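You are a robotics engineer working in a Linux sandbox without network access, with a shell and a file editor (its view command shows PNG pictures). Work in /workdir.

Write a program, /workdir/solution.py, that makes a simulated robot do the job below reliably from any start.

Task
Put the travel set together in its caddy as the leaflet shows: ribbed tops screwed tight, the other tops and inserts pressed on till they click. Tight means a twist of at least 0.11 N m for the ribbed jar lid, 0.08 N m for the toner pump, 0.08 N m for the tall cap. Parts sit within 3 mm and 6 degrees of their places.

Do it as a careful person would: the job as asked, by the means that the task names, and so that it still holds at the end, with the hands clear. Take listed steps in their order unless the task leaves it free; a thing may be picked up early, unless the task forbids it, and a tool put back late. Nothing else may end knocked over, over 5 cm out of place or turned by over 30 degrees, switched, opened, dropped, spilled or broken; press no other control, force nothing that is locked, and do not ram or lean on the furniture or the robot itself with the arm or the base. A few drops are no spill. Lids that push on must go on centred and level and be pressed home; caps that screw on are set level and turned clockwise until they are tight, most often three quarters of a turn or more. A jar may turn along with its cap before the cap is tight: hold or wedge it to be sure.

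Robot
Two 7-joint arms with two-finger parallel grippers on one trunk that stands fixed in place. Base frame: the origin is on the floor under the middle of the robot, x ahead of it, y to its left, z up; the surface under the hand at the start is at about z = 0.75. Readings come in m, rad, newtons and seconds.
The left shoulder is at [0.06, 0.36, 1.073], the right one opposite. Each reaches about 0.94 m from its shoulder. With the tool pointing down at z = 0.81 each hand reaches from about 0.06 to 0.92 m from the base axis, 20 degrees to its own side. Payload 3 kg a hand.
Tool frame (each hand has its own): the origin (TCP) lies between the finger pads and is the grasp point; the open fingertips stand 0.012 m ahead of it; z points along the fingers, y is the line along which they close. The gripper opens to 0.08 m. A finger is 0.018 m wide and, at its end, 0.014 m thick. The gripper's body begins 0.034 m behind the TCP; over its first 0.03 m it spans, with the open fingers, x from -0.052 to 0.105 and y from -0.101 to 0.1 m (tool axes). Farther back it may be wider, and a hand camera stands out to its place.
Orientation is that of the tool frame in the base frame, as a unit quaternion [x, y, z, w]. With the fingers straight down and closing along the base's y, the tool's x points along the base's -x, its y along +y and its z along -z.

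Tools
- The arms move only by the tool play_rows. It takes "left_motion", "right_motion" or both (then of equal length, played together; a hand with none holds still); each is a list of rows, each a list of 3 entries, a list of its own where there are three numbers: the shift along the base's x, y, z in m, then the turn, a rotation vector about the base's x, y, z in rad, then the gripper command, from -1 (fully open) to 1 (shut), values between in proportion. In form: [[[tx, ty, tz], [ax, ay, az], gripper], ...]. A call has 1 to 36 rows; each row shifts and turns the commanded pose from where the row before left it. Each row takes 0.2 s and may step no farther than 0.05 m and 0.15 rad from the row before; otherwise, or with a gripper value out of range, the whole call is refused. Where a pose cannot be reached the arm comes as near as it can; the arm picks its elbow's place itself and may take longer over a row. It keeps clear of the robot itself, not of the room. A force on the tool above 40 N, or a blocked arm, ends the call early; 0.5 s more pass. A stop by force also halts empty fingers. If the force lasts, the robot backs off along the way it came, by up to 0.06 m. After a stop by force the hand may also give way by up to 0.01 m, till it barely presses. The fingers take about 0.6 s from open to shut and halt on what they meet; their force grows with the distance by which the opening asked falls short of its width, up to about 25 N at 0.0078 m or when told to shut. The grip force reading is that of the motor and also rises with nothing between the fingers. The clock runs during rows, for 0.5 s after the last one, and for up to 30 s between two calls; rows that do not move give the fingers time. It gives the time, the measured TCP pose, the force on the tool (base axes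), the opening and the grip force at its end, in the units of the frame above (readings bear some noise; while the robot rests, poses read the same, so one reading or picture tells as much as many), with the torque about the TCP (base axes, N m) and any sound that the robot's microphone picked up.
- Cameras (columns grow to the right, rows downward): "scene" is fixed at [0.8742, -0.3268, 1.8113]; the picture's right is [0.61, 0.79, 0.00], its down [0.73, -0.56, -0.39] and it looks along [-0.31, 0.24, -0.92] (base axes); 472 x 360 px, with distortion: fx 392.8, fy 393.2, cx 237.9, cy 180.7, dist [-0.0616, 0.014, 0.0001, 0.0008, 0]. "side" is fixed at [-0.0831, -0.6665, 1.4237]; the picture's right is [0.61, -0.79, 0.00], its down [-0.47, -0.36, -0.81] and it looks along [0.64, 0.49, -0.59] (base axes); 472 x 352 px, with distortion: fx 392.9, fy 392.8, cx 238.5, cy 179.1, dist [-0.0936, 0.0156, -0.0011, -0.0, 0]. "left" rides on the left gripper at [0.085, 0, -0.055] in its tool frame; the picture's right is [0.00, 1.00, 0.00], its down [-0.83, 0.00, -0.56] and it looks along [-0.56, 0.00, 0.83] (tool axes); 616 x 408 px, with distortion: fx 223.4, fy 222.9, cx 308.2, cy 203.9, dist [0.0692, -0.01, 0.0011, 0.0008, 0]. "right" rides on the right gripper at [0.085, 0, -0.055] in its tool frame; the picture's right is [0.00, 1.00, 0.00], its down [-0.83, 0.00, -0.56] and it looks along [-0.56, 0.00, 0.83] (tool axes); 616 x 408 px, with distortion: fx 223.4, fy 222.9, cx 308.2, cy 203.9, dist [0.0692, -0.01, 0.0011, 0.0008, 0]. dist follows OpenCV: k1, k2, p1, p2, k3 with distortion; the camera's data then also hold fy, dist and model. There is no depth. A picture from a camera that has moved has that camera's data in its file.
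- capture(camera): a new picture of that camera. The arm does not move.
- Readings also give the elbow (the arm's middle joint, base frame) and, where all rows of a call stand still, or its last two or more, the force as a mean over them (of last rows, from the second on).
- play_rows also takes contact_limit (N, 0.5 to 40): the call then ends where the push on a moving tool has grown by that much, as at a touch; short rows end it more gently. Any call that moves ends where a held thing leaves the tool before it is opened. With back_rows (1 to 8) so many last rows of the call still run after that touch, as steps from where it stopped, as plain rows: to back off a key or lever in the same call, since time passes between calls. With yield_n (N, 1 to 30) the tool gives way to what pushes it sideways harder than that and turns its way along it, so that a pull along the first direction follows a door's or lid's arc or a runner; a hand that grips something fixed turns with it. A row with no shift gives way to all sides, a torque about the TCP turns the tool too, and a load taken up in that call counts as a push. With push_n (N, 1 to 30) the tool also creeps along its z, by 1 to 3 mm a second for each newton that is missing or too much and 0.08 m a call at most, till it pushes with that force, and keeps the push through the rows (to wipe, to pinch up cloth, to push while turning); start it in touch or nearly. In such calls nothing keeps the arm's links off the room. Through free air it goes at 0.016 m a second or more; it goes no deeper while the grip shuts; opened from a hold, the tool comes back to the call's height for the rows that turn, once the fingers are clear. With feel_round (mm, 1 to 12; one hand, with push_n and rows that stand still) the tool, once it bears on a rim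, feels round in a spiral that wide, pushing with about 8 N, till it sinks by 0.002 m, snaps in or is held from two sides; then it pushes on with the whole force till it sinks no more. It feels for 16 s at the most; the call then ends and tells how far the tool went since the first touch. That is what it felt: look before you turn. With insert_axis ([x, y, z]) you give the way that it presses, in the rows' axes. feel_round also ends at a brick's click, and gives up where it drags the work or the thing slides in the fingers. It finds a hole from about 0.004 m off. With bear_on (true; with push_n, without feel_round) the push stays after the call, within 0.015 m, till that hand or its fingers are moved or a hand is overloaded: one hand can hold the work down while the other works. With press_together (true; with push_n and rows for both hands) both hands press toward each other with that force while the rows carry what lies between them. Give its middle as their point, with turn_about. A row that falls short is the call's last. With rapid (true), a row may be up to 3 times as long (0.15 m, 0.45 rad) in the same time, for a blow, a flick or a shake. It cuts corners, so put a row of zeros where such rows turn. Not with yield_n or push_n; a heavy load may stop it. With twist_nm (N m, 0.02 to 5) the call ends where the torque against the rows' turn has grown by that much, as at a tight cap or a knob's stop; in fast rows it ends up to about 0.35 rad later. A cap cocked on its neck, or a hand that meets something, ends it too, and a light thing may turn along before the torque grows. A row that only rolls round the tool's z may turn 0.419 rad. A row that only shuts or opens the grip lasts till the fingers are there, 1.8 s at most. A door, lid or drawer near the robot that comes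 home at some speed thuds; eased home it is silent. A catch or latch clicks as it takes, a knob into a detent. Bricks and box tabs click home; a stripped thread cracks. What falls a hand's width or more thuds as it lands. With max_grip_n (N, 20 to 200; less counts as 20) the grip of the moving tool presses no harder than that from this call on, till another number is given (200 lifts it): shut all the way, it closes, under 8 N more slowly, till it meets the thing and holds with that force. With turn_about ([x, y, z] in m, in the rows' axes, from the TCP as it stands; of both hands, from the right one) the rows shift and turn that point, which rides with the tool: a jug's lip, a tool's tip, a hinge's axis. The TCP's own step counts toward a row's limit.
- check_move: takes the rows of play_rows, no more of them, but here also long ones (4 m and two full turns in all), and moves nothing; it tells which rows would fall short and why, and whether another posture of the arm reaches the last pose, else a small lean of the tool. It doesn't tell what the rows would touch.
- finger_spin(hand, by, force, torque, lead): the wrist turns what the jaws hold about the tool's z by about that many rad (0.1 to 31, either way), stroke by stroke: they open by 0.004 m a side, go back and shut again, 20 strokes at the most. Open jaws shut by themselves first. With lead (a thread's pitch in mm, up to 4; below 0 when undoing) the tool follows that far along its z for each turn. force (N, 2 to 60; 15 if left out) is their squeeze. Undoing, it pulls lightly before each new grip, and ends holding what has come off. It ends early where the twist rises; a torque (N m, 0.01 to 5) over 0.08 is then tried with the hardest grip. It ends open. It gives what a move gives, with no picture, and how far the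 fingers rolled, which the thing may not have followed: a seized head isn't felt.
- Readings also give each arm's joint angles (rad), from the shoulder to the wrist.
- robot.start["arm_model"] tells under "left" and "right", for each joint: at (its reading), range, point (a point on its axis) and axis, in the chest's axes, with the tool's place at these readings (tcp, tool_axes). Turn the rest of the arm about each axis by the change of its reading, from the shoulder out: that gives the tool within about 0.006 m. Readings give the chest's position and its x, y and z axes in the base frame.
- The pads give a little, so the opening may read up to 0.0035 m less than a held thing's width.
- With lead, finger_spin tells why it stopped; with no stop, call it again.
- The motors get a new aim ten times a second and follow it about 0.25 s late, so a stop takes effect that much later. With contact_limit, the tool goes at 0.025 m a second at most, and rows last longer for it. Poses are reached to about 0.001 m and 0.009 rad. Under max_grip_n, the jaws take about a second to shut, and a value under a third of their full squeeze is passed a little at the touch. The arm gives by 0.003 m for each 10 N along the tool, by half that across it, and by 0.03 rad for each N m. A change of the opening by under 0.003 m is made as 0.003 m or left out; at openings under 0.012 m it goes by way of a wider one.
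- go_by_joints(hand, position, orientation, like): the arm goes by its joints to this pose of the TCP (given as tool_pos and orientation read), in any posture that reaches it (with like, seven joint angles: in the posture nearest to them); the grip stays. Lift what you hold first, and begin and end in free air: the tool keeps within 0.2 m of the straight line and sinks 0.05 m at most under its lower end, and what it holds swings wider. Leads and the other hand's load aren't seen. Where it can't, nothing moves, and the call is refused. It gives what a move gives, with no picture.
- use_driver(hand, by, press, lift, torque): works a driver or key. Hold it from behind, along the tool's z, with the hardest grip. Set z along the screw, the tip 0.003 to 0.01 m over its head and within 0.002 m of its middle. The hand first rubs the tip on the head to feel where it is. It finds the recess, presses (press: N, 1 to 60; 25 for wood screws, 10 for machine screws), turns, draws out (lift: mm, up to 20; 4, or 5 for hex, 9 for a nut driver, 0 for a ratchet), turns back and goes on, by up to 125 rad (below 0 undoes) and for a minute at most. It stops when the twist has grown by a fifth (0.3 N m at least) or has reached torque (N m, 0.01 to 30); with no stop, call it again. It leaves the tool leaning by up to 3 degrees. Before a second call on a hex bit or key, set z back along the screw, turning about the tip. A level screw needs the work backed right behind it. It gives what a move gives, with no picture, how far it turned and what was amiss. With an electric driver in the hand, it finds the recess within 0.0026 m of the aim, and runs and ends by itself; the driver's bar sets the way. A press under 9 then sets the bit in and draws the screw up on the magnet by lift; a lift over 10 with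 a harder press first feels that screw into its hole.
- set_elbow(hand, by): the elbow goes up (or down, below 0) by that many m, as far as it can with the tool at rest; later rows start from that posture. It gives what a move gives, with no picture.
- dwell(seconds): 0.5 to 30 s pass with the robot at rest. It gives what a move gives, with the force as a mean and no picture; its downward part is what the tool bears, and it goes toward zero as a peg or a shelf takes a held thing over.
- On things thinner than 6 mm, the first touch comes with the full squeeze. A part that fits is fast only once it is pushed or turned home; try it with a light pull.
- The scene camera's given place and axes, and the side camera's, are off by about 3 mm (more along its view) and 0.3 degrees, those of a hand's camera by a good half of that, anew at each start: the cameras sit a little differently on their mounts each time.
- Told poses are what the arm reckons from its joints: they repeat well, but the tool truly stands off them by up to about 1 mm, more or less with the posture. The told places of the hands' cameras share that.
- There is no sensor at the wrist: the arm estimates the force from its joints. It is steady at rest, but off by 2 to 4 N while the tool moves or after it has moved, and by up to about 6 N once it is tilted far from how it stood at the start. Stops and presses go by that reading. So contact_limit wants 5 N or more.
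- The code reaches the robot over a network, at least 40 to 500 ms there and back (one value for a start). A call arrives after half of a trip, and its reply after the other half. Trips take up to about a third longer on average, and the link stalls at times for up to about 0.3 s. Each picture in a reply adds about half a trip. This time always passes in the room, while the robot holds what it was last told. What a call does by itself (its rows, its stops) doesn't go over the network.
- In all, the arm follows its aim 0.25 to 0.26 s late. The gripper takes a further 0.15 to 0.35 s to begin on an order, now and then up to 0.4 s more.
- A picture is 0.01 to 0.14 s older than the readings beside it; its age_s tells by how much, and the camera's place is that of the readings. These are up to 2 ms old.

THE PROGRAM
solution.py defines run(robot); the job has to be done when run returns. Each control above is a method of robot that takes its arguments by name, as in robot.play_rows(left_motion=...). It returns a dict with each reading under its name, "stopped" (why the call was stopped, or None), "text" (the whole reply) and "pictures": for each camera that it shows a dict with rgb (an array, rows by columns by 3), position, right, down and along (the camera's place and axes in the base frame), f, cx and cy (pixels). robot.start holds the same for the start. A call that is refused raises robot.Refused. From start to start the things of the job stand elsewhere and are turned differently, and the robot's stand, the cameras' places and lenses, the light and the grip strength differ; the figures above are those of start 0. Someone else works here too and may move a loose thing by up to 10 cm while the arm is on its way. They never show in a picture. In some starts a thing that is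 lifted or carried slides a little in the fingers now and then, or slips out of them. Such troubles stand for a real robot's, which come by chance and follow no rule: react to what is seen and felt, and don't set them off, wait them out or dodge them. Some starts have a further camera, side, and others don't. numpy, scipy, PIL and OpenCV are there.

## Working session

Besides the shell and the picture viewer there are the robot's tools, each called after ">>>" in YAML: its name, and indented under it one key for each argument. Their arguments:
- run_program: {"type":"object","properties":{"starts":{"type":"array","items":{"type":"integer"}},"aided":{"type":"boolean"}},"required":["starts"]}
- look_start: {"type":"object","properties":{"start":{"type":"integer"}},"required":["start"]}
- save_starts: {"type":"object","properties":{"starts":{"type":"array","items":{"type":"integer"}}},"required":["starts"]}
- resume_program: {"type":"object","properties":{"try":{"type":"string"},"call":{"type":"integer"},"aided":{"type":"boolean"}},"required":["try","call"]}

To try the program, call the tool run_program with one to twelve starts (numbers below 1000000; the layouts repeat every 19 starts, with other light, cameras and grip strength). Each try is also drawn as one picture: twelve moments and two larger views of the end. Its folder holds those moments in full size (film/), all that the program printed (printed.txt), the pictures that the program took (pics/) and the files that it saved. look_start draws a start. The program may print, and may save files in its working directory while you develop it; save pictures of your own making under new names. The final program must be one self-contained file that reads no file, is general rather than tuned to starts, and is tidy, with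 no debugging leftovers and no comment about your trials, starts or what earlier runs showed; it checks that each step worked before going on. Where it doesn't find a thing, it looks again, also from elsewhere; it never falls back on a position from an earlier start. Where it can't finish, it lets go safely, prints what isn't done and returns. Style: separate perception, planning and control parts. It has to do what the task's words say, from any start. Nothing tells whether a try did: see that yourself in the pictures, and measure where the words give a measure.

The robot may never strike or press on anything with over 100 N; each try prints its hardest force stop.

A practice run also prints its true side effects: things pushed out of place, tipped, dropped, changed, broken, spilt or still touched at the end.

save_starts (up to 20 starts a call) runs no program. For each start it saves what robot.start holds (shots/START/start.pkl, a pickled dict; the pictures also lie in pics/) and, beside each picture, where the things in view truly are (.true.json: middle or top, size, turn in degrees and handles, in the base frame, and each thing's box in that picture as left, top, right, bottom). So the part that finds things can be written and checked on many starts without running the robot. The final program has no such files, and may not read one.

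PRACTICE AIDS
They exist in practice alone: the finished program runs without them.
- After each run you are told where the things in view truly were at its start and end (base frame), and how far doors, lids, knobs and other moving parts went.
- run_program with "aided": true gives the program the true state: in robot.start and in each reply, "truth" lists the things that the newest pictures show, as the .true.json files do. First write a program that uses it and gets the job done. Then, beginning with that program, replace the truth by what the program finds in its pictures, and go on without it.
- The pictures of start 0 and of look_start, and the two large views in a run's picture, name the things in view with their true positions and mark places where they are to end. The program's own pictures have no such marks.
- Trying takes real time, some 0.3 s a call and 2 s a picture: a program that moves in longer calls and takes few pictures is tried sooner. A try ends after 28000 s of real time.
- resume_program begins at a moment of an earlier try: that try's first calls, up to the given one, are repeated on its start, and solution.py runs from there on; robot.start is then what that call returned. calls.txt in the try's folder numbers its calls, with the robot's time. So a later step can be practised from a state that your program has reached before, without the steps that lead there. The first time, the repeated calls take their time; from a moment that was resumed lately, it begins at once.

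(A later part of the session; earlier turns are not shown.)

```bash
cd /workdir && cat src/c3_search.py src/c4_find.py
```

```text
MAT_COLOUR = np.array([88.0, 102.0, 105.0])
STRAY = 0.05


def colour_gain(views):
    """The factors that bring a camera's colours to those of the table of materials, judged by the mat."""
    colours = np.vstack([cv2.blur(view.rgb, (3, 3))[20:260:4, ::4].reshape(-1, 3) for view in views]).astype(float)
    r, g, b = np.log(colours + 4).T
    wood = np.median(g[(r - g > 0.25) & (g - b > 0.6)])
    mat = (b - r > 0.03) & (b - r < 0.5) & (g - r > 0.03) & (np.abs(b - g) < 0.2) & (np.abs(g - wood) < 0.35)
    return (MAT_COLOUR / np.median(colours[mat], 0)).astype(np.float32)


def likeness(tones, material):
    """The density of the material's tones at each pixel's tone."""
    total = 0
    for cloud in np.array(MATERIALS[material]) / 100:
        (a, b, c), spread = cloud[6:], cloud[3:6]
        whiten = np.linalg.inv(np.linalg.cholesky(np.array([[1, a, b], [a, 1, c], [b, c, 1]]) * np.outer(spread, spread)))
        squares = cv2.transform(tones, np.c_[whiten, -whiten @ cloud[:3]]) ** 2
        fall = 1 + cv2.transform(squares, np.full((1, 3), 0.2))
        total = total + np.float32(0.07 * np.linalg.det(whiten) / len(MATERIALS[material])) / (fall * fall) ** 2
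    return total


def raster(area, cell, border=0.0):
    """A grid of places that covers a convex polygon and a border round it, and which of them lie in the polygon."""
    low, high = area.min(0) - border, area.max(0) + border
    grid = np.dstack(np.meshgrid(*map(np.arange, low, high, [cell, cell]), indexing="ij"))
    corners = np.round((area - low) / cell).astype(np.int32)[:, ::-1]
    return grid, cv2.fillConvexPoly(np.zeros(grid.shape[:2], np.uint8), corners, 1) > 0


def around(point, reach, bounds=None):
    """A rectangle round a point, as far as it is within the bounds (a convex polygon)."""
    area = np.asarray(point)[:2] + np.array([[-1, -1], [1, -1], [1, 1], [-1, 1]]) * reach
    if bounds is not None:
        size, common = cv2.intersectConvexConvex(area.astype(np.float32), bounds.astype(np.float32))
        return common[:, 0].astype(float) if size > 0 else area
    return area


def by_rays(view, test):
    """A test of the camera's rays, made on a coarse grid and spread over the whole picture."""
    rows, columns = view.rgb.shape[:2]
    grid = np.dstack(np.meshgrid(np.arange(4, columns, 8), np.arange(4, rows, 8)))
    passed = test(view.rays(grid)).reshape(grid.shape[:2]).astype(np.float32)
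    return cv2.resize(passed, (columns, rows), interpolation=cv2.INTER_NEAREST)


def view_depth(view):
    """How far each pixel sees: not at all on the gripper and at the picture's border, else far."""
    depth = 9 * by_rays(view, lambda rays: ~behind_fingers(view, view.eye + rays))
    depth[:4] = depth[-1] = depth[:, 0] = depth[:, -1] = 0
    return depth


def looks_onto(view, table):
    """1 for the pixels whose rays meet the table top, else 0."""
    sides = np.roll(table, -1, 0) - table

    def test(rays):
        offsets = (view.eye + rays * (TABLE - view.eye[2]) / np.minimum(rays[:, 2:], -1e-3))[:, None, :2] - table
        turns = sides[:, 0] * offsets[..., 1] - sides[:, 1] * offsets[..., 0]
        return (turns > 0).all(1) | (turns < 0).all(1)
    return by_rays(view, test)


def find_table(views):
    """The outline of the wooden table top, as far as the pictures show it."""
    grid, _ = raster(around([0.55, 0], np.array([0.6, 0.9])), 6 * MM)
    places, total = np.dstack([grid, np.full(grid.shape[:2], TABLE)]), 0
    for view in views:
        seen = in_sight(view, places.reshape(-1, 3)).reshape(grid.shape[:2])
        total = total + seen * np.where(likeness(sample(view.tones, view.project(places)), "wood") > 10 * STRAY, 1, -0.3)
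    wood = cv2.morphologyEx((total > 0).astype(np.uint8), cv2.MORPH_OPEN, np.ones((5, 5)))
    return cv2.approxPolyDP(cv2.convexHull(grid[wood > 0].astype(np.float32)), 4 * MM, True)[:, 0].astype(float)


class Evidence:
    """What some pictures say about where a thing is, beyond what the table and the known things explain."""

    def __init__(self, views, table, ground=("wood", "mat")):
        self.views = views
        self.ground = [STRAY + sum(likeness(view.tones, material) for material in ground) for view in views]
        self.depth = [view_depth(view) for view in views]
        self.unclaimed = [looks_onto(view, table).astype(np.float32) for view in views]

    def explain(self, shape, T):
        """Takes a known thing into account: it claims the pixels that look like it and hides what is behind it."""
        cloud = apply(T, shape.cloud)
        for view, ground, depth, unclaimed in zip(self.views, self.ground, self.depth, self.unclaimed):
            ahead = (cloud - view.eye) @ view.camera[:3, 2] > 10 * MM
            if ahead.sum() < 3:
                continue
            outline = cv2.convexHull(np.round(view.project(cloud[ahead])).astype(np.int32))
            inside = cv2.dilate(cv2.fillConvexPoly(np.zeros(depth.shape, np.uint8), outline, 1), np.ones((3, 3))) > 0
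            if inside.any():
                own = sum(likeness(view.tones[inside][None], material)[0] for material, _ in shape.paint)
                unclaimed[inside] *= 3 * own < ground[inside]
                away = np.linalg.norm(apply(T, shape.heart) - view.eye) + max(0.0, 2 * (shape.reach - 50 * MM))
                depth[inside] = np.minimum(depth[inside], away + 0.5 * shape.half_width)

    def votes(self, shape):
        """For each view and material of the shape: from -1 (ground) to 1 (that material) for each pixel.

        Stray colours say nothing against a mat, since things stand on it."""
        found = [np.array([likeness(view.tones, material) for material, _ in shape.paint]) for view in self.views]
        if shape is SHAPES["mat"]:
            found = [own + STRAY for own in found]
        return [np.minimum((own - ground) / (own + ground), unclaimed)
                for own, ground, unclaimed in zip(found, self.ground, self.unclaimed)]

    def lookup(self, k, points):
        """The pixels of points in view k, whether they are in sight, and the unit vectors to its eye."""
        view, depth = self.views[k], self.depth[k]
        pixels = (view.project(points) + 0.5).astype(np.int32)
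        u, v = np.clip(pixels[..., 0], 0, depth.shape[1] - 1), np.clip(pixels[..., 1], 0, depth.shape[0] - 1)
        sight = view.eye - points
        away = np.sqrt(np.einsum("...i,...i", sight, sight))
        return u, v, away < depth[v, u], sight / away[..., None]

    def score(self, shape, votes, R, hearts, swell=1.0):
        """For poses given by axes and hearts: the votes summed over the outline's area, and that area in sight.

        Both are means over the views, in units of the shape's mean outline area."""
        points, normals, areas, coats = shape.sparse_skin
        turns = R.transpose(0, 2, 1)
        points, normals = hearts[:, None] + swell * (points - shape.heart) @ turns, normals @ turns
        total, seen = 0, 0
        for k, vote in enumerate(votes):
            u, v, visible, sight = self.lookup(k, points)
            weights = np.maximum(np.einsum("npi,npi->np", normals, sight), 0) * visible * areas
            total, seen = total + (weights * vote[coats, v, u]).sum(1), seen + weights.sum(1)
        scale = 4 * swell ** 2 / areas.sum() / len(votes)
        return total * scale, seen * scale

    def spots(self, shape, votes, area, heights, count):
        """How strongly and where the shape's colours gather within the area (a convex polygon), the best first."""
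        cell = max(4 * MM, shape.half_width / 12)
        grid, within = raster(area, cell, 2 * shape.half_width)
        size = 2 * int(0.7 * shape.half_width / cell) + 1
        best = np.full(grid.shape[:2], -1.0)
        for height in heights:
            total, seen = 0, 0
            for k, vote in enumerate(votes):
                u, v, visible, _ = self.lookup(k, np.dstack([grid, np.full(grid.shape[:2], height)]))
                total, seen = total + vote[:, v, u].max(0) * visible, seen + visible
            mean = total / (seen + 0.25 * len(votes))
            best = np.maximum(best, cv2.blur(mean, (size, size)) - np.maximum(cv2.blur(mean, (3 * size, 3 * size)) + 0.2, 0))
        found, best = [], np.where(within, best, -2)
        while not found or (len(found) < count and best.max() > max(found[0][0] - 0.7, -0.4)):
            peak = np.unravel_index(best.argmax(), best.shape)
            found.append((best[peak], grid[peak]))
            best[np.linalg.norm(grid - grid[peak], axis=2) < 1.5 * shape.half_width] = -2
        return found


def resting_heights(shape, R):
    """How high the shape's heart is above its lowest point, for each of the axes R."""
    return -(R[:, 2] @ (shape.cloud - shape.heart).T).min(1)


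def climb(evidence, shape, votes, R, places, floors, tumbling, random):
    """Improves poses by trial and error, keeping ever fewer of them. Each rests on a floor between those two heights."""
    places = np.c_[places, np.full(len(places), np.mean(floors))]
    twists = [0.25, 0.25, 0.35] if tumbling else [0, 0, 0.15]
    for keep, trials, reach in ((60, 6, 1.0), (16, 12, 1.0), (10, 14, 0.7), (6, 16, 0.5), (5, 20, 0.3), (4, 20, 0.2), (4, 20, 0.1)):
        n = min(keep, len(R))
        noise = random.normal(size=(n, trials, 6)) * reach * (np.arange(trials) > 0)[:, None]
        R = turn((noise[..., 3:] * twists).reshape(-1, 3)) @ np.repeat(R[:n], trials, 0)
        places = (places[:n, None] + noise[..., :3] * [0.3 * shape.half_width, 0.3 * shape.half_width, 4 * MM]).reshape(-1, 3)
        places[:, 2] = np.clip(places[:, 2], *floors)
        scores = evidence.score(shape, votes, R, places + np.outer(resting_heights(shape, R), UP))[0].reshape(n, trials)
        chosen = (np.arange(n) * trials + scores.argmax(1))[np.argsort(-scores.max(1))]
        R, places = R[chosen], places[chosen]
    hearts = places + np.outer(resting_heights(shape, R), UP)
    return [pose(axes, heart - axes @ shape.heart) for axes, heart in zip(R, hearts)]


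LOOSE_ORDER = ("square jar", "toner bottle", "jar lid", "talc shaker", "roller bottle", "tall cap", "talc cap", "cream refill",
               "brush handle", "brush head", "lip balm", "toner pump", "sifter", "balm cap", "pump button", "roller ball",
               "ball holder", "wide cover", "narrow cover")
CREDIBLE, CONVINCING, PLAIN = 1.1, 1.4, 2.0
LOW, HIGH = (TABLE, MAT), (TABLE + 20 * MM, TABLE + 23 * MM)  # floors: the table or a mat, and the top of the caddy
CADDY_YAWS = np.arange(8) * np.pi / 8
LEAFLET_LEAN = 31 * DEG
STAND_ON_MAT = pose(None, [88 * MM, 101 * MM, 6 * MM])
PUMP_IN_STAND = pose(None, [0, 0, 3.5 * MM])


def tilt_of(T):
    return angle_between(T[:3, 2], UP)


def lies(T):
    return abs(T[2, 2]) < 0.7


def upright(T, pivot=np.zeros(3)):
    return turned_about(T, swing(T[:3, 2], UP), apply(T, pivot))


def flipped(shape, T):
    return turned_about(T, np.pi * T[:3, 0], apply(T, shape.heart))


def aligned(shape, T, like):
    """The pose turned about the shape's own axis to be as like the other as its symmetry allows."""
    R = T[:3, :3].T @ like[:3, :3]
    angle = np.arctan2(R[1, 0] - R[0, 1], R[0, 0] + R[1, 1])
    return T @ pose(turn((angle - shape.square * wrapped(angle, np.pi / 2)) * UP))


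def apart(shape, A, B):
    """How far the shape's two ends are from each other's places at two poses."""
    ends = [np.zeros(3), 2 * shape.middle]
    return float(np.linalg.norm(apply(A, ends) - apply(B, ends), axis=1).max())


def attitudes(shape):
    """A spread of the ways in which a loose part may lean, lie or stand on its head."""
    slender = shape.height > 4 * shape.half_width
    tilts = [(15, 4), (60, 6), (90, 20 if slender else 10), (180, shape.height < 3 * shape.half_width)]
    spins = [0, 45 * DEG] if shape.square else [0]
    return [turn(way * UP) @ turn([0, tilt * DEG, 0]) @ turn(spin * UP) for tilt, count in tilts
            for way in np.arange(count) * 2 * np.pi / max(count, 1) for spin in spins[:2 if tilt < 30 else 1]]


def floor_under(points, slabs, margin=0.0):
    """The height of the table under each point, or of one of the flat things on it, taken larger by the margin."""
    floor = np.full(np.shape(points)[:-1], TABLE)
    for shape, T in slabs:
        (slab, *wells), local = shape.lathes, apply(inverse(T), points)[..., :2]
        top = np.where((np.abs(local) < slab.core + slab.radius + margin).all(-1), shape.height, 0)
        for well in wells:
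            top[np.linalg.norm(np.maximum(np.abs(local - well.centre) - well.core, 0), axis=-1) < well.profile[-1, 0] - margin] = WELL_FLOOR
        floor = np.maximum(floor, TABLE + top)
    return floor


def unrest(shape, T, slabs):
    """How far a pose would have a thing sink into what it rests on, or float above it."""
    cloud = apply(T, shape.cloud)
    sunk = (floor_under(cloud, slabs, -4 * MM) - cloud[:, 2]).max()
    afloat = (cloud[:, 2] - floor_under(cloud, slabs, 4 * MM)).min()
    return max(sunk - 2 * MM, afloat - 2 * MM, 0.0)


def coverage(evidence, shape, T):
    """From 1 where the pictures show the shape's colours at that pose to -1 where they show ground; 0 if it is hidden."""
    (total,), (seen,) = evidence.score(shape, evidence.votes(shape), T[None, :3, :3], apply(T, shape.heart)[None])
    return float(total / max(seen, 0.5))


def judged(evidence, shape, votes, fit):
    """Adds how well the colours fill the fit's outline and stop there, and what the fit is worth in all."""
    R, heart = fit.pose[None, :3, :3], apply(fit.pose, shape.heart)[None]
    (total,), (seen,) = evidence.score(shape, votes, R, heart)
    (wide_total,), (wide_seen,) = evidence.score(shape, votes, R, heart, 1.5)
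    beyond = (wide_total - total) / max(wide_seen - seen, 0.1)
    fit.fill = float(total / max(seen, 0.1) - max(beyond + 0.2, 0))
    fit.worth = fit.fill * min(seen, 1.3) ** 0.5 + 1.5 * fit.support
    return fit


def candidates(evidence, shape, votes, spots, floors, axes, tumbling, random):
    """The few distinct poses near the spots that cover the shape's colours best."""
    places, axes = map(np.array, zip(*itertools.product(spots, axes)))
    found = []
    for T in climb(evidence, shape, votes, axes, places, floors, tumbling, random):
        marks = apply(T, [np.zeros(3), 2 * shape.middle, [shape.radius * shape.square, 0, 0]])
        if all(np.abs(marks - other).max() > 0.25 * shape.half_width for _, other in found):
            found.append((T, marks))
    return [T for T, _ in found[:4]]


def find_standing(shape, evidence, area, yaws, random, lean=0.0):
    """Finds a large thing that stands on the table at about one of the yaws."""
    votes = evidence.votes(shape)
    axes = [turn(yaw * UP) @ turn([0, lean, 0]) for yaw in yaws]
    spots = [spot for _, spot in evidence.spots(shape, votes, area, [TABLE + shape.heart[2] * np.cos(lean)], 3)]
    spots += [spots[0] + 0.3 * shape.half_width * level(way * np.pi / 2)[:2] for way in range(4)]
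    poses = [raised(T, TABLE - T[2, 3]) for T in candidates(evidence, shape, votes, spots, LOW, axes, False, random)]
    if shape is SHAPES["caddy"]:
        poses += [T @ pose(turn(np.pi * UP)) for T in poses]
    tie = stiffness([10 * MM, 10 * MM, 0.5 * MM], [0.001, 0.001, 0.1])
    fits = [judged(evidence, shape, votes, fit_pose(shape, T, evidence.views, tie, (), (14, 10, 7, 5, 3, 2))) for T in poses]
    return max(fits, key=lambda fit: fit.worth, default=None)


def settled(shape, T, slabs):
    """The nearest pose in which a shape stands or lies flat; if that is about on the floor under it, then right on it."""
    up, heart = T[2, :3], apply(T, shape.heart)
    side = level(heading(up) - shape.square * wrapped(heading(up), np.pi / 2))
    T = turned_about(T, swing(T[:3, :3] @ max(UP, -UP, side, key=lambda way: way @ up), UP), heart)
    rise = floor_under(heart, slabs) + resting_heights(shape, T[None, :3, :3])[0] - heart[2]
    return raised(T, rise * (abs(rise) < 5 * MM))


def fit_loose(shape, T, views, others, slabs, reaches=(5, 4, 3, 3, 2, 2)):
    """Fits a loose part. One that all but stands or lies flat is taken to do so, unless a mat's edge may tilt it."""
    fit = fit_pose(shape, T, views, stiffness(4 * MM, 0.2), others, reaches, pivot=shape.heart)
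    flat = settled(shape, fit.pose, slabs)
    if turn_between(flat, fit.pose) < 14 * DEG:
        tie, cloud = stiffness([3 * MM, 3 * MM, 0.5 * MM], [0.002, 0.002, 0.1]), apply(flat, shape.sparse_cloud)
        flat_fit = fit_pose(shape, flat, views, tie, others, (3, 2, 2), pivot=shape.heart)
        even = floor_under(cloud, slabs, 2 * MM).max() == floor_under(cloud, slabs, -2 * MM).min()
        if flat_fit.support > fit.support - (0.12 if even or turn_between(flat, fit.pose) < 5 * DEG else 0.02):
            return flat_fit
    return fit


def openness(shape, T, views, others, end):
    """How open a cap looks at its foot (0) or its top (1): above 0 if open, below if shut, 0 if out of sight.

    A bore is darker than its rim and than the wall. The open end of a clear cap lets more of the table shine through."""
    ring, found = np.array([level(angle * DEG) for angle in range(0, 360, 30)]), []
    for view in views:
        sight = unit(apply(inverse(T), view.eye) - shape.middle)
        disc = np.vstack([0.25 * ring, 0.55 * ring]) * shape.bore + end * shape.height * UP
        rim = ring * (shape.bore + shape.radius) / 2 + end * shape.height * UP
        wall = [shape.radius * level(heading(sight) + aside) + height * shape.height * UP
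                for aside in np.linspace(-0.6, 0.6, 7) for height in (0.35, 0.5, 0.65)]
        if (2 * end - 1) * sight[2] > 0.35 and in_sight(view, apply(T, np.vstack([disc, wall])), others).mean() > 0.9:
            disc, rim, wall = (np.median(sample(view.tones, view.project(apply(T, points))), 0) for points in (disc, rim, wall))
            clear = shape.paint[0][0] == "haze"
            found.append((wall - disc) @ [0, 3, 1] - 0.2 if clear else (rim + 0.5 * wall - 1.5 * disc)[2] - 0.55)
    return float(np.mean(found)) if found else 0.0


def find_loose(name, evidence, area, floors, others, slabs, random):
    """Finds a part that stands, leans or lies within the area, on a floor between those two heights."""
    shape = SHAPES[name]
    votes = evidence.votes(shape)

    def rated(T):
        fit = judged(evidence, shape, votes, fit_loose(shape, T, evidence.views, others, slabs))
        fit.worth -= unrest(shape, fit.pose, slabs) / (10 * MM) + 0.2 * (tilt_of(fit.pose) > 105 * DEG)
        return fit

    spins = [turn(spin * DEG * UP) for spin in ([0, 30, 60] if shape.square else [0])]
    fits, heights = [], floors[0] + np.array([shape.heart[2], shape.half_width])
    for rank, (strength, spot) in enumerate(evidence.spots(shape, votes, area, heights, 12)):
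        best = max([fit.worth for fit in fits], default=0)
        if best > CONVINCING and (rank > 2 or strength < 0.1):
            break
        here = [rated(T) for T in candidates(evidence, shape, votes, [spot], floors, spins, False, random)[:2]]
        if max(fit.worth for fit in here) < PLAIN:
            here += [rated(T) for T in candidates(evidence, shape, votes, [spot], floors, attitudes(shape), True, random)[:3]]
        fits += here
    best = max(fits, key=lambda fit: fit.worth)
    if tilt_of(best.pose) > 45 * DEG:
        return max(best, rated(flipped(shape, best.pose)), key=lambda fit: fit.worth)
    return best
```

```bash
cd /workdir && cat src/c5_scene.py src/c6_observer.py src/d1_kinematics.py
```

```text
def bare_ground(views, table, mats):
    """Points of the table top and its mats, each with the radius of the empty ground round it."""
    cell = 5 * MM
    grid, within = raster(table, cell, 3 * cell)
    places, total = np.dstack([grid, np.full(grid.shape[:2], (TABLE + MAT) / 2)]), 0
    for view in views:
        tones = sample(view.tones, view.project(places))
        seen = in_sight(view, places.reshape(-1, 3)).reshape(grid.shape[:2])
        total = total + seen * np.where(likeness(tones, "wood") + likeness(tones, "mat") > 4 * STRAY, 1, -0.7)
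    empty = (total > 0) | (floor_under(places, mats) > TABLE)
    empty = cv2.morphologyEx(empty.astype(np.uint8), cv2.MORPH_CLOSE, np.ones((3, 3)))
    inland = cv2.distanceTransform(within.astype(np.uint8), cv2.DIST_L2, 5) * cell - 0.025
    radii = np.minimum(cv2.distanceTransform(empty, cv2.DIST_L2, 5) * cell, inland)
    return places[::3, ::3].reshape(-1, 3), radii[::3, ::3].ravel()


class Scene:
    """What is known about the things on the table."""

    def __init__(self):
        self.poses = {}
        self.placed = []
        self.doubtful = []
        self.missing = {}
        self.oriented = set()
        self.table = self.bare = None

    @property
    def mats(self):
        return [(SHAPES[name], self.poses[name]) for name in ("left mat", "right mat") if name in self.poses]

    @property
    def slabs(self):
        """The flat things on which a part may come to rest."""
        return [*self.mats, (SHAPES["caddy"], self.poses["caddy"])]

    @property
    def loose(self):
        return [name for name in self.poses if name in STEPS and name not in self.placed]

    def put(self, name, T):
        """Notes where a part is. The ball always counts as upright."""
        self.poses[name] = pose(None, apply(T, SHAPES[name].middle) - SHAPES[name].middle) if name == "roller ball" else rigid(T)
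        self.missing.pop(name, None)

    def lose(self, name, place):
        """Notes that a part has to be looked for round a place."""
        self.poses.pop(name, None)
        self.oriented.discard(name)
        self.placed = [part for part in self.placed if part != name]
        self.missing[name] = place

    def carry(self, names, T):
        """Moves things together, so that the first of them gets that pose."""
        motion = T @ inverse(self.poses[names[0]])
        self.poses.update({name: rigid(motion @ self.poses[name]) for name in names})

    def things(self, ignore=()):
        """The shapes and poses of all that rises above the mats."""
        return [(SHAPES[name], T) for name, T in self.poses.items() if name not in ignore and not name.endswith("mat")]

    def obstacles(self, ignore=()):
        """Points on the things; the basket counts as taller for its handles and wares."""
        clouds = [apply(T, shape.sparse_cloud * [1, 1, 1.25 if shape is SHAPES["basket"] else 1]) for shape, T in self.things(ignore)]
        return np.vstack([np.zeros((0, 3)), *clouds])

    def seat(self, name):
        """Where a part belongs, going by the nearest of its carriers that is in place."""
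        onto, (x, y) = STEPS[name].onto, WELLS.get(name, (0, 0))
        base = self.poses[onto] if onto == "caddy" or onto in self.placed else self.seat(onto)
        return base @ pose(None, [x * MM, y * MM, STEPS[name].seat])

    def socket(self, name, kind):
        """The pose of a part in its "seat", or of the pump as it hangs in its "stand" or loose in the bottle's "neck"."""
        if kind == "stand":
            return self.poses["pump stand"] @ PUMP_IN_STAND
        return raised(self.seat(name), (kind == "neck") * STEPS[name].travel)

    def on_seat(self, name):
        return name in self.poses and apart(SHAPES[name], self.poses[name], self.seat(name)) < 2.5 * MM

    def on_socket(self, name):
        """Whether a part is on its seat, or about as high above it as its catch or its thread begins."""
        heights = np.linspace(0, STEPS[name].travel, 4) if name in self.poses else ()
        return any(apart(SHAPES[name], self.poses[name], raised(self.seat(name), height)) < 3 * MM for height in heights)

    def depth(self, name, kind):
        """How far the foot of a part in its socket is below the socket's rim."""
        holders = ("pump stand",) if kind == "stand" else ("caddy", *self.stack(name))
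        return max(self.poses[part][2, 3] + SHAPES[part].height for part in holders) - self.socket(name, kind)[2, 3]

    def stack(self, name):
        """The parts that are in place in the well where this one belongs, the lowest first."""
        return tuple(part for part in self.placed if carriers(part)[-1] == carriers(name)[-1])

    def loose_near(self, places, but):
        """The loose parts near any of the places, those first that are the most in a hand's way."""
        gaps = {}
        for name in set(self.loose) - {but}:
            cloud = apply(self.poses[name], SHAPES[name].sparse_cloud)
            distances = np.linalg.norm(cloud[:, None, :2] - np.array(places)[:, :2], axis=2).min(1)
            if distances.min() < 0.13:
                gaps[name] = (distances - 2 * (cloud[:, 2] - TABLE)).min()
        return sorted(gaps, key=gaps.get)

    def free_spots(self, name, shun):
        """A few flat, empty spots with their costs: the more room round them and the nearer to the part, the better."""
        reach, (points, radii) = SHAPES[name].reach, self.bare
        flat = floor_under(points, self.mats, reach + 6 * MM) == floor_under(points, self.mats, -reach - 6 * MM)
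        points = points[flat & (radii > reach + 6 * MM)]
        points[:, 2] = floor_under(points, self.mats)
        gaps = cKDTree(self.obstacles((name,))[:, :2]).query(points[:, :2])[0] - reach
        origin = self.poses.get(name, self.poses["caddy"])[:3, 3]
        costs = 2 * np.linalg.norm(points - origin, axis=1) + 0.03 / np.clip(gaps, MM, 0.12)
        from_mats = np.min([np.abs(apply(inverse(mat), points)[:, :2]).max(1) for _, mat in self.mats], axis=0)
        costs[(gaps < 12 * MM) | (from_mats > 0.3) | (points[:, 0] > self.poses["leaflet"][0, 3])] = np.inf
        for place in shun:
            costs[np.linalg.norm(points[:, :2] - place[:2], axis=1) < 0.14 + reach] = np.inf
        spots = []
        while len(spots) < 12 and np.isfinite(costs).any():
            spots.append((costs.min(), points[costs.argmin()]))
            costs[np.linalg.norm(points - spots[-1][1], axis=1) < 0.06] = np.inf
        return spots




class Observer:
    """Keeps the scene up to date from the pictures of the hands' cameras."""

    CLOSE = (9, 7, 5, 3, 2, 2)

    def __init__(self, scene):
        self.scene, self.random = scene, np.random.default_rng(0)

    def evidence(self, views, ignore=()):
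        evidence = Evidence(views, self.scene.table)
        for shape, T in self.scene.things(ignore):
            evidence.explain(shape, T)
        return evidence

    def find_fixtures(self, views):
        """Finds the table, the two mats, what stands behind them and the caddy between them; tells if all were seen."""
        scene, askew = self.scene, [-0.2, 0, 0.2]
        scene.table = find_table(views)
        evidence = Evidence(views, scene.table, ("wood",))
        fits = {name: find_standing(SHAPES[name], evidence, around([0.5, side], np.array([0.35, 0.3])), askew, self.random)
                for name, side in (("left mat", 0.3), ("right mat", -0.4))}
        middle = (fits["left mat"].pose[:2, 3] + fits["right mat"].pose[:2, 3]) / 2
        evidence = Evidence(views, scene.table)
        for name, area, yaws, lean in (("basket", around(middle + [0.325, -0.25], np.array([0.125, 0.25])), askew, 0),
                                       ("leaflet", around(middle + [0.275, 0.2], np.array([0.125, 0.3])), askew, LEAFLET_LEAN),
                                       ("caddy", around(middle, 0.2), CADDY_YAWS, 0)):
            fits[name] = find_standing(SHAPES[name], evidence, area, yaws, self.random, lean)
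            evidence.explain(SHAPES[name], fits[name].pose)
        fits["pump stand"] = fit_pose(SHAPES["pump stand"], fits["left mat"].pose @ STAND_ON_MAT, views,
                                      stiffness([3 * MM, 3 * MM, MM], 0.002))
        scene.poses.update({name: fit.pose for name, fit in fits.items()})
        scene.bare = bare_ground(views, scene.table, scene.mats)
        return all(fits[name].worth > 0.6 for name in ("left mat", "right mat", "leaflet", "caddy"))

    def find_caddy(self, views):
        """Finds the caddy after it has been moved, and tells whether it was seen."""
        names = ("caddy", *self.scene.placed)
        area = around(self.scene.poses["caddy"][:3, 3], 0.15)
        fit = find_standing(SHAPES["caddy"], self.evidence(views, names), area, CADDY_YAWS, self.random)
        if fit.worth > 0.6:
            self.scene.carry(names, fit.pose)
        return fit.worth > 0.6

    def find_part(self, name, evidence, centre, reach):
        """The best fit for a loose part round a point: on the table, or else on top of the caddy."""
        scene = self.scene
        others, top = scene.things((name,)), apply(scene.poses["caddy"], np.c_[around([0, 0], np.array([0.105, 0.068])), np.zeros(4)])
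        fits = [find_loose(name, evidence, around(centre, reach, scene.table), LOW, others, scene.slabs, self.random)]
        if fits[0].worth < CONVINCING and floor_under(centre, scene.slabs, reach) > HIGH[0]:
            fits.append(find_loose(name, evidence, around(centre, reach, top[:, :2]), HIGH, others, scene.slabs, self.random))
        return max(fits, key=lambda fit: fit.worth)

    def find_parts(self, names, views, centre, reach):
        """Looks for loose parts round a point. Those that are not seen for sure count as missing."""
        scene, evidence = self.scene, self.evidence(views, names)
        for name in names:
            scene.lose(name, scene.missing.get(name, centre))
        for name in sorted(names, key=LOOSE_ORDER.index):
            fit = self.find_part(name, evidence, centre, reach)
            if fit.worth > CREDIBLE:
                scene.put(name, fit.pose)
                evidence.explain(SHAPES[name], fit.pose)

    def confirm(self, name, views):
        """Measures a loose part closely, and tells whether the newest picture still shows it."""
        scene, shape = self.scene, SHAPES[name]
        evidence, others, before = self.evidence(views, (name,)), scene.things((name,)), scene.poses[name]
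        heart = apply(before, shape.heart)
        fit = judged(evidence, shape, evidence.votes(shape), fit_loose(shape, before, views, others, scene.slabs, self.CLOSE))
        if fit.worth < PLAIN:
            afresh = self.find_part(name, evidence, heart, 0.03)
            fit = afresh if afresh.worth > fit.worth + 0.15 else fit
        if fit.worth < CREDIBLE or coverage(self.evidence(views[-1:], (name,)), shape, fit.pose) < -0.3:
            scene.lose(name, heart)
            return False
        reversed_cap = shape.bore and fit.pose[:3, 2] @ before[:3, 2] < -0.7
        scene.put(name, aligned(shape, flipped(shape, fit.pose) if reversed_cap else fit.pose, before))
        if shape.bore and not lies(fit.pose):
            self.orient(name, views)
        return True

    def orient(self, name, views):
        """Turns the pose of a cap end for end if its top looks more open than its foot."""
        shape, T = SHAPES[name], self.scene.poses[name]
        foot, top = (openness(shape, T, views, self.scene.things((name,)), end) for end in (0, 1))
        self.scene.put(name, flipped(shape, T) if top > foot else T)
        self.scene.oriented.add(name)

    def check_neighbours(self, views, but=None):
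        """Notes the loose parts near the camera as missing if their places are seen to be empty."""
        evidence = self.evidence(views[-1:])
        for name in set(self.scene.loose) - {but}:
            heart = apply(self.scene.poses[name], SHAPES[name].heart)
            if np.linalg.norm(heart - views[-1].eye) < 0.3 and coverage(evidence, SHAPES[name], self.scene.poses[name]) < -0.7:
                self.scene.lose(name, heart)

    def follow(self, names, shape, prior, views, others, play):
        """Measures an upright thing that is about so near its prior pose, and moves those that ride on it along.

        Tells whether it was seen."""
        tie = stiffness([play, play, 0.7 * MM], [0.001, 0.001, 0.1])
        fits = [fit_pose(shape, prior, views, tie, others, reaches) for reaches in (self.CLOSE, self.CLOSE[3:])]
        fit = max(fits, key=lambda fit: fit.support - 0.05 * apart(shape, fit.pose, prior) / play)
        seen = fit.support > 0.33 and fit.points > 20 and apart(shape, fit.pose, prior) < 4 * play
        if seen:
            self.scene.carry(names, fit.pose)
        return seen

    def follow_fixture(self, name, riders, floor, views):
        T = upright(self.scene.poses[name])
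        return self.follow((name, *riders), SHAPES[name], raised(T, floor - T[2, 3]), views, self.scene.things((name,)), 3 * MM)

    def follow_caddy(self, views):
        return self.follow_fixture("caddy", self.scene.placed, TABLE, views)

    def follow_socket(self, name, kind, views):
        """Measures where the socket of a part is now, and tells whether it was seen."""
        scene, stack = self.scene, self.scene.stack(name)
        if kind == "stand":
            return self.follow_fixture("pump stand", (), MAT, views)
        caddy_seen = self.follow_caddy(views)
        if not (stack and caddy_seen):
            return caddy_seen
        prior = pose(upright(scene.poses[stack[0]])[:3, :3], scene.seat(stack[0])[:3, 3])
        if self.follow(stack, stacked(stack), prior, views, scene.things(stack), 1.2 * MM):
            return True
        scene.carry(stack, prior)
        return coverage(self.evidence(views, ("caddy", *stack)), SHAPES[stack[0]], prior) > 0.2

    def grip_seen(self, name, held, view):
        """The pose of a held part in the tool frame. It may have slid, or swung about the line between the pads."""
        shape, close_up, bare = SHAPES[name], view.from_tool(), copy.copy(view)
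        bare.load = None
        evidence = self.evidence([bare])
        votes, down = evidence.votes(shape), -view.tool[2, :3] * [1, 0, 1]

        def rated(T, swing):
            tie = stiffness([2 * MM, 0.2 * MM, 3 * MM], [0.003, swing, 0.003])
            fit = fit_pose(shape, T, [close_up], tie, (), (12, *self.CLOSE), pivot=inverse(T)[:3, 3])
            fit.pose = view.tool @ fit.pose
            return judged(evidence, shape, votes, fit)

        best = rated(held, 0.003)
        swings = [0] if name == "roller ball" else range(-75, 76, 15)
        fits = [rated(pose(turn([0, angle * DEG, 0]), slide * down) @ held, 0.15) for angle in swings for slide in (0, 7 * MM)]
        other = max(fits, key=lambda fit: fit.worth)
        if other.worth > best.worth + 0.2 and apart(shape, other.pose, view.tool @ held) > 4 * MM:
            best = other
        seen = inverse(view.tool) @ best.pose
        return seen if best.support > 0.3 and apart(shape, seen, held) > 2 * MM else held

    def measure_seated(self, name, views):
        """Measures a part that has been put on its seat. If it is not seen there, it counts as missing."""
        scene, shape = self.scene, SHAPES[name]
        scene.put(name, scene.seat(name))
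        self.follow_socket(name, "seat", views)
        seat = scene.seat(name)
        fit = fit_pose(shape, seat, views, stiffness(2 * MM, [0.05, 0.05, 0.1]), scene.things((name,)), self.CLOSE)
        if fit.support + 0.3 * coverage(self.evidence(views, carriers(name)), shape, fit.pose) > 0.4:
            scene.put(name, fit.pose)
        else:
            scene.lose(name, seat[:3, 3])
# ======================================================================================================================
# Planning
# ======================================================================================================================


def waypoints(corners, step, twist):
    """Poses along straight moves from corner to corner, at most a step and a twist apart."""
    poses = [corners[0]]
    for A, B in itertools.pairwise(corners):
        size = max(np.linalg.norm(B[:3, 3] - A[:3, 3]) / step, turn_between(A, B) / twist)
        poses += [blend(A, B, t) for t in np.linspace(0, 1, int(np.ceil(size - 1e-6)) + 1)[1:]]
    return np.array(poses)


class Kinematics:
    """Forward and inverse kinematics of one arm, for many postures at once."""

    REST = np.array([0.0, 0.2, 0.0, 2.0, 0.0, 1.0, -0.785])
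    REST_PULL = np.array([0.3, 0.2, 1.0, 0.1, 0.3, 0.1, 0.05])
    BALLS = np.array([0.09, 0.08, 0.08, 0.075, 0.065, 0.125])

    def __init__(self, model, chest):
        self.at = np.array(model["at"])
        self.low, self.high = np.array(model["range"]).T
        self.points = apply(chest, model["point"])
        self.axes = unit(np.array(model["axis"]) @ chest[:3, :3].T)
        u, _, v = np.linalg.svd(np.array(model["tool_axes"]).T)
        self.tool = chest @ pose(u @ v, model["tcp"])
        self.skews = np.cross(np.eye(3)[None], self.axes[:, None])

    def forward(self, q):
        """For postures q (n x 7): points on the joints' axes, the axes, the tool's axes and its place."""
        q = np.atleast_2d(q) - self.at
        R, t = np.tile(np.eye(3), (len(q), 1, 1)), np.zeros((len(q), 3))
        points, axes = [], []
        for j, K in enumerate(self.skews):
            points.append(R @ self.points[j] + t)
            axes.append(R @ self.axes[j])
            angle = q[:, j, None, None]
            R = R @ (np.eye(3) + np.sin(angle) * K + (1 - np.cos(angle)) * (K @ K))
            t = points[-1] - R @ self.points[j]
        return np.stack(points, 1), np.stack(axes, 1), R @ self.tool[:3, :3], R @ self.tool[:3, 3] + t

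    def tools(self, q):
        return np.array([pose(R, p) for R, p in zip(*self.forward(q)[2:])])

    def balls(self, q):
        """The middles of balls that enclose the arm from its elbow on; the last one encloses the gripper."""
        points, _, R, p = self.forward(q)
        forearm = [points[:, 3] + t * (points[:, 4] - points[:, 3]) for t in np.linspace(0, 1, 4)]
        return np.stack([*forearm, p - 0.2 * R[:, :, 2], p - 0.07 * R[:, :, 2]], 1)

    def solve(self, goals, seeds, settle, rounds):
        """Postures near the seeds that reach the goals, and which of them do.

        With settle they also move toward a relaxed posture; without it they change as little as they can, as the
        arm's own controller does.
        """
        q = np.array(np.atleast_2d(seeds), float)
        goals = np.broadcast_to(np.reshape(goals, (-1, 4, 4)), (len(q), 4, 4))
        for i in range(rounds + 1):
            points, axes, R, p = self.forward(q)
            error = np.c_[goals[:, :3, 3] - p, 0.3 * rotvec_of(goals[:, :3, :3] @ R.transpose(0, 2, 1))]
            size = np.linalg.norm(error, axis=1)
            settling = settle and i < rounds - 6
            if i == rounds or (size.max(initial=0) < 5e-4 and not settling):
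                return q, size < 2e-3
            J = np.concatenate([np.cross(axes, p[:, None] - points), 0.3 * axes], 2).transpose(0, 2, 1)
            damping = (1e-5 + 0.02 * size[:, None, None]) * np.eye(6)
            solver = J.transpose(0, 2, 1) @ np.linalg.inv(J @ J.transpose(0, 2, 1) + damping)
            free = np.zeros_like(q)
            if settling:
                free = self.REST_PULL * (self.REST - q) * 0.4
                free += 1.5 * (np.maximum(self.low + 0.4 - q, 0) - np.maximum(q - self.high + 0.4, 0))
            step = free + (solver @ (error - (J @ free[..., None])[..., 0])[..., None])[..., 0]
            step /= np.maximum(1, np.abs(step).max(1, keepdims=True) / 0.5)
            q = np.clip(q + step, self.low, self.high)

    def slack(self, q):
        """How far each posture is from its nearest joint limit, or from a stretched elbow.

        The bend of the elbow follows from the tool's distance alone, so it needs less reserve."""
        return np.minimum((np.minimum(q - self.low, self.high - q) * [1, 1, 1, 2, 1, 1, 1]).min(-1), q[..., 3] - 0.7)

    def seeds(self, goals):
        """Postures at rest, with the shoulder and the wrist turned toward the goals."""
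        seeds = np.tile(self.REST, (len(goals), 1))
        away = goals[:, :3, 3] - 0.2 * goals[:, :3, 2] - self.points[0]
        seeds[:, 0] = np.clip(self.axes[0, 2] * np.arctan2(away[:, 1], away[:, 0]), -2, 2)
        _, axes, R, _ = self.forward(seeds)
        roll = np.einsum("ni,ni->n", rotvec_of(goals[:, :3, :3] @ R.transpose(0, 2, 1)), axes[:, 6])
        seeds[:, 6] = np.clip(seeds[:, 6] + roll, self.low[6], self.high[6])
        return seeds

    def relaxed(self, goals, bound_for=None):
        """For each goal a relaxed posture that reaches it, and its slack (below 0 where there is none).

        On the way to another pose, the postures are like the one for that."""
        goals = np.reshape(goals, (-1, 4, 4))
        seeds = self.seeds(goals) if bound_for is None else np.repeat(self.relaxed(bound_for)[0], len(goals), 0)
        q, reached = self.solve(goals, seeds, True, 30 if bound_for is None else 12)
        return q, np.where(reached, self.slack(q), -1.0)

    def follow(self, q, corners):
        """The postures that the arm goes through on straight moves, or None if it runs into a limit."""
        postures, least = [q], min(0.1, self.slack(q) - 0.02)
        for goal in waypoints(corners, 0.06, 0.3)[1:]:
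            (q,), (reached,) = self.solve(goal, q, False, 8)
            if not reached or self.slack(q) < least:
                return None
            postures.append(q)
        return np.array(postures)
```

```bash
cd /workdir && sed -n 1,260p src/d2_planner.py
```

```text
ROOMY = 15 * MM
FINGER_PLAY = 9 * MM
WIDE_PLAY = 32 * MM  # opening that far strips off a part that clings to a pad
PAD_MIDDLE = 3 * MM
STEEPEST = 56 * DEG
SHOVE_GAP = 6 * MM
HOPELESS = 40  # the cost of a place where a part cannot be grasped
PARKED = {hand: pose(pointing_down(side * 40 * DEG), [0.42, side * 0.62, 1.1]) for hand, side in zip(HANDS, (1, -1))}


def hull(opening, sweep=0.0, load=None, grip=None):
    """Boxes round a hand with their safety margins, drawn back by the sweep, and round the load that it grips."""
    margins = np.array([1.2, 1.2, 2, 2, 2, 2, 3, 3, 3, 5, 5, 3, 3]) * MM
    boxes = gripper_boxes(opening) + margins[:, None, None] * np.array([-1, 1])[:, None]
    boxes[:, 0, 2] -= sweep
    if load:
        cloud = SHAPES[load].sparse_cloud
        slices = np.array_split(apply(grip.pose, cloud[np.argsort(cloud[:, 2])]), 4)
        boxes = np.vstack([boxes, [(points.min(0), points.max(0)) for points in slices]])
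    return boxes


def box_corners(boxes):
    return np.array([corner for box in boxes for corner in itertools.product(*box.T)])


def distance_to_boxes(points, tools, boxes):
    """For each tool pose, how far the points stay from the boxes that ride on it, up to ROOMY."""
    least = np.full(len(tools), ROOMY)
    middles, halves = boxes.mean(1).astype(np.float32), (np.diff(boxes, axis=1)[:, 0] / 2).astype(np.float32)
    for chunk in (slice(first, first + 24) for first in range(0, len(tools), 24)):
        R, t = tools[chunk, :3, :3], tools[chunk, :3, 3]
        centres, extents = middles @ R.transpose(0, 2, 1) + t[:, None], (halves + ROOMY) @ np.abs(R).transpose(0, 2, 1)
        for middle, half, low, high in zip(middles, halves, (centres - extents).min(0), (centres + extents).max(0)):
            near = points[((points > low) & (points < high)).all(1)]
            if len(near):
                local = R.transpose(0, 2, 1).astype(np.float32) @ (near.T - t[..., None]).astype(np.float32)
                least[chunk] = np.minimum(least[chunk], (np.abs(local - middle[:, None]) - half[:, None]).max(1).min(1))
    return least


def crowding(room):
    """The cost of having only so much room."""
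    return np.where(room < 0, np.inf, 3 * (1 - room / ROOMY) ** 2)


def lean_of(tools):
    return np.arccos(np.clip(-tools[..., 2, 2], -1, 1))


def resting(shape, spot, yaw, slant):
    """The pose of a shape that is slanted, then turned about the vertical, and touches the ground over the spot."""
    R = turn(yaw * UP) @ turn([0, slant, 0])
    return pose(R, spot + resting_heights(shape, R[None]) * UP - R @ shape.heart)


def standoff(name):
    """How far from its grasp a hand is clear of the part."""
    return max(45 * MM, SHAPES[name].height - STEPS[name].hold + 32 * MM)


@dataclass(eq=False)
class Grip:
    """A way to hold a part: its pose in the tool frame, its width between the fingers, and a cost."""

    pose: np.ndarray
    width: float
    cost: float = 0.0

    def displaced(self, error):
        """The grip that comes about if the part is off by a small motion; the jaws undo some of that."""
        return Grip(pose(turn(rotvec_of(error[:3, :3]) * [0, 1, 0]), error[:3, 3] * [1, 0, 1]) @ self.pose, self.width)


def grip_across(lean, height, aside, width, cost):
    """A grip across the part's axis: the pads' middle is at that height, and so far off the axis toward the hand."""
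    tool = pose(pointing_down(0, lean), [np.sign(lean) * aside, 0, height])
    return Grip(inverse(backed_off(tool, PAD_MIDDLE)), width, cost + (aside / (7 * MM)) ** 2)


@cache
def standing_grips(name, straight):
    """The ways to hold a standing part: straight along its axis, or also at a slant."""
    step = STEPS[name]
    tall = SHAPES[name].width(step.hold - MM, 2.5 * MM) > step.width - MM
    return [grip_across(lean * DEG, step.hold - PAD_MIDDLE + higher * MM, 0, step.width, 0.2 * higher)
            for lean in ([0] if straight else [0, -15, 15, -28, 30, 45]) for higher in (0, 2.5, 5)[:2 + (tall and lean != 0)]]


@cache
def lying_grips(name):
    """The ways to hold a lying part: across it wherever its wall is even, and from end to end if it is short."""
    shape, best = SHAPES[name], STEPS[name].hold - PAD_MIDDLE
    asides, found = np.array([0, 2.5, 5, 7]) * MM, []
    for height in (best + 4 * MM, best, *np.arange(best - 6 * MM, 4 * MM, -12 * MM)):
        width = shape.width(height, 12 * MM)
        if shape.width(height, 6 * MM) > width - MM:
            cost = np.sqrt(abs(height - best) / (20 * MM)) + (abs(width - STEPS[name].width) > 2 * MM)
            found += [grip_across(way * lean * DEG, height, aside, width, cost) for way in (-1, 1) for aside in asides
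                      for lean in (0, 15, 25, 35, 40, 45, 50, 55, 60, 75, 90, 105, 120, 135)]
    if shape.height < 0.07 and name != "lip balm":
        for flip, aside in itertools.product((1, -1), asides):
            tool = pose(turn([0, np.pi / 2, 0]) @ pointing_down(flip * np.pi / 2), [aside, 0, shape.height / 2])
            found.append(Grip(inverse(backed_off(tool, PAD_MIDDLE)), shape.height, 2.5 + (aside / (7 * MM)) ** 2))
    return found


@dataclass
class Goals:
    """Poses in which a part may be left, with their costs, and the things that the hand may come close to there."""

    kind: str  # "seat", "floor", or for hanging the pump "stand" or "neck"
    poses: np.ndarray
    costs: np.ndarray
    near: tuple = ()


@dataclass
class Transfer:
    """A plan to pick a part up: with which hand, how the part's frame lies in it, and where it is to go."""

    name: str
    hand: str
    tool: np.ndarray
    grip: Grip
    goals: Goals


@dataclass
class Shove:
    """A plan to push a part along with the shut fingers, from a tool pose beside it."""

    name: str
    hand: str
    tool: np.ndarray
    shift: np.ndarray


@dataclass
class Route:
    """Straight moves, then perhaps a swing by the joints into a posture, and straight moves on from there."""

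    first: list
    posture: np.ndarray = None
    then: list = ()


class Planner:
    """Chooses grasps, places, viewpoints and routes that keep an arm clear of the scene and of the parked arm."""

    def __init__(self, scene, kinematics):
        self.scene, self.kinematics = scene, kinematics
        self.parked = {hand: arm.balls(arm.relaxed(PARKED[hand])[0])[0] for hand, arm in kinematics.items()}
        self.tried = []

    def room(self, tools, boxes, ignore=()):
        """How far a hand stays from the things of the scene at each pose; below 0 if it touches them or the table."""
        corners = box_corners(boxes) @ tools[:, :3, :3].transpose(0, 2, 1) + tools[:, None, :3, 3]
        above = (corners[..., 2] - floor_under(corners, self.scene.mats, 4 * MM)).min(1)
        room = np.where(above < 0, above, ROOMY)
        room[above >= 0] = distance_to_boxes(self.scene.obstacles(ignore), tools[above >= 0], boxes)
        return room

    def arm_clear(self, hand, postures):
        """Which postures keep the arm off the table, the leaflet and the parked arm."""
        balls, radii = self.kinematics[hand].balls(postures), Kinematics.BALLS
        other = self.parked[HANDS[hand == "left"]]
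        gaps = np.linalg.norm(balls[:, :, None] - other, axis=3) - radii[:, None] - radii
        clear = (gaps.min((1, 2)) > 0.01) & (balls[:, :-1, 2] - radii[:-1] > TABLE + 0.03).all(1)
        for shape, T in self.scene.things():
            if shape.reach > 0.04:
                clear &= (shape.distance(apply(inverse(T), balls[:, :-1])) > radii[:-1]).all(1)
        return clear

    def lifted(self, hand, T, height):
        """The pose raised to that height; at the limits of the arm's reach it also moves away from them."""
        wrist = (backed_off(T, 0.21)[:3, 3] - self.kinematics[hand].points[0]) * [1, 1, 0]
        rise, reach = max(height - T[2, 3], 0), np.linalg.norm(wrist)
        return shifted(T, rise * UP + np.clip(np.clip(reach, 0.35, 0.78) - reach, -rise, rise) * wrist / reach)

    def strain(self, hand, tools, bound_for=None):
        """The cost of reaching each pose and of rising from it, and the postures for it."""
        arm = self.kinematics[hand]
        postures, slack = arm.relaxed(tools, bound_for)
        hovers = [backed_off(T, 0.055) for T in tools]
        for away in (hovers, [raised(T, 0.02) for T in tools], [self.lifted(hand, T, 0.93) for T in hovers]):
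            moved, reached = arm.solve(away, postures, False, 10)
            slack = np.minimum(slack, np.where(reached, arm.slack(moved), -1))
        fine = (slack > 0.15) & self.arm_clear(hand, postures)
        return np.where(fine, 8 * np.maximum(0.6 - slack, 0) ** 2, np.inf), postures

    def grasps(self, name, straight):
        """The tool poses that grasp a part where it is, with their grips and costs."""
        shape, T = SHAPES[name], self.scene.poses[name]
        standing = tilt_of(T) < 30 * DEG
        frames = spun(T, 4) if shape.square else spun(T @ pose(turn(heading(T[2, :3]) * UP)), 36 if standing else 48)
        if name == "roller ball" and straight:
            slants = [turned_about(T, slant * DEG * level(way * DEG), apply(T, shape.heart))
                      for slant in (15, 30) for way in range(0, 360, 45)]
            frames = np.vstack([frames, *(spun(slanted, 24) for slanted in slants)])
        kinds = standing_grips(name, straight) if standing else lying_grips(name)
        tools = np.vstack([frames @ inverse(grip.pose) for grip in kinds])
        kinds = np.repeat(kinds, len(frames))
        keep = (lean_of(tools) < STEEPEST) & (np.abs(tools[:, 2, 1]) < np.sin(24 * DEG))
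        tools, kinds = tools[keep], kinds[keep]
        costs = np.array([grip.cost for grip in kinds]) + lean_of(tools) ** 2 + (not straight) * 3 * np.abs(tools[:, 2, 1])
        for earlier in self.tried:
            costs += 3 * (np.abs(tools - earlier).max((1, 2)) < 0.6) * (np.abs(tools - earlier)[:, :3, 3].max(1) < 10 * MM)
        widths = np.round([grip.width for grip in kinds], 3)
        for width in set(widths):
            boxes, alike = hull(min(width + FINGER_PLAY, 0.08), standoff(name)), np.flatnonzero(widths == width)
            costs[alike] += crowding(self.room(tools[alike], boxes, (name,)))
            alike = alike[np.isfinite(costs[alike])]
            costs[alike[distance_to_boxes(apply(T, shape.sparse_cloud), tools[alike], boxes) < -MM]] = np.inf
        keep = np.isfinite(costs)
        return tools[keep], kinds[keep], costs[keep]

    def socket(self, name, kind):
        """The part's place in the caddy, or where the pump hangs until it is taken anew."""
        poses = spun(self.scene.socket(name, kind), 4 if SHAPES[name].square else 24)
        return Goals(kind, poses, np.zeros(len(poses)), ("pump stand",) if kind == "stand" else ("caddy", *self.scene.stack(name)))

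    def onward_cost(self, name, T):
        """The cost of taking a part to its seat if it stood at that pose."""
        grasp = inverse(standing_grips(name, True)[0].pose)
        seats = spun(self.scene.seat(name), 8) @ grasp
        hands = [hand for hand in HANDS if np.isfinite(self.strain(hand, seats)[0]).any()]
        return self.grasp_costs(name, spun(T, 12) @ grasp, hands).min()

    def upright_rests(self, name, shun):
        """Places to stand a part up; it may be let go at a slant from which it settles upright."""
        shape = SHAPES[name]
        foot = shape.solids[0].profile
        tipping = min(np.arctan2(foot[foot[:, 1] == 0, 0].max() + shape.solids[0].core.min(), shape.heart[2]), 35 * DEG)
        poses, costs = [], []
        for cost, spot in self.scene.free_spots(name, shun):
            cost += min(self.onward_cost(name, pose(None, spot)), 20)
            for yaw, share in itertools.product(range(0, 360, 30), (0, -0.2, 0.2, -0.4, 0.4)):
                poses.append(resting(shape, spot, yaw * DEG, share * tipping))
                costs.append(cost + 3 * abs(share))
        return Goals("floor", np.reshape(poses, (-1, 4, 4)), np.array(costs))

    def lying_rests(self, name, shun):
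        """Places to lay a part down from which it can be stood up."""
        shape, spots = SHAPES[name], self.scene.free_spots(name, shun)
        poses = np.reshape([resting(shape, spot, yaw * DEG, -np.pi / 2) for _, spot in spots for yaw in range(0, 360, 20)], (-1, 4, 4))
        grasp = pose(pointing_down(np.pi, -45 * DEG), [8 * MM, 0, STEPS[name].hold])
        costs = np.repeat([cost for cost, _ in spots], 18) + self.grasp_costs(name, poses @ grasp, HANDS)
        return Goals("floor", np.vstack([poses, poses @ pose(turn(np.pi * UP))]), np.tile(costs, 2))

    def rests_as_held(self, name, R):
        """Places to leave a part whose axes can only be turned about the vertical."""
        shape, spots = SHAPES[name], self.scene.free_spots(name, ())
        lift, turned = resting_heights(shape, R[None]) * UP, [turn(yaw * DEG * UP) @ R for yaw in range(0, 360, 45)]
        poses = np.reshape([pose(axes, spot + lift - axes @ shape.heart) for _, spot in spots for axes in turned], (-1, 4, 4))
        return Goals("floor", poses, np.repeat([cost for cost, _ in spots], len(turned)))

    def grasp_costs(self, name, tools, hands):
        """The costs of grasping the part at these tool poses with the better of the hands."""
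        ignore = (name, "pump stand") if name == "toner pump" else (name,)
```

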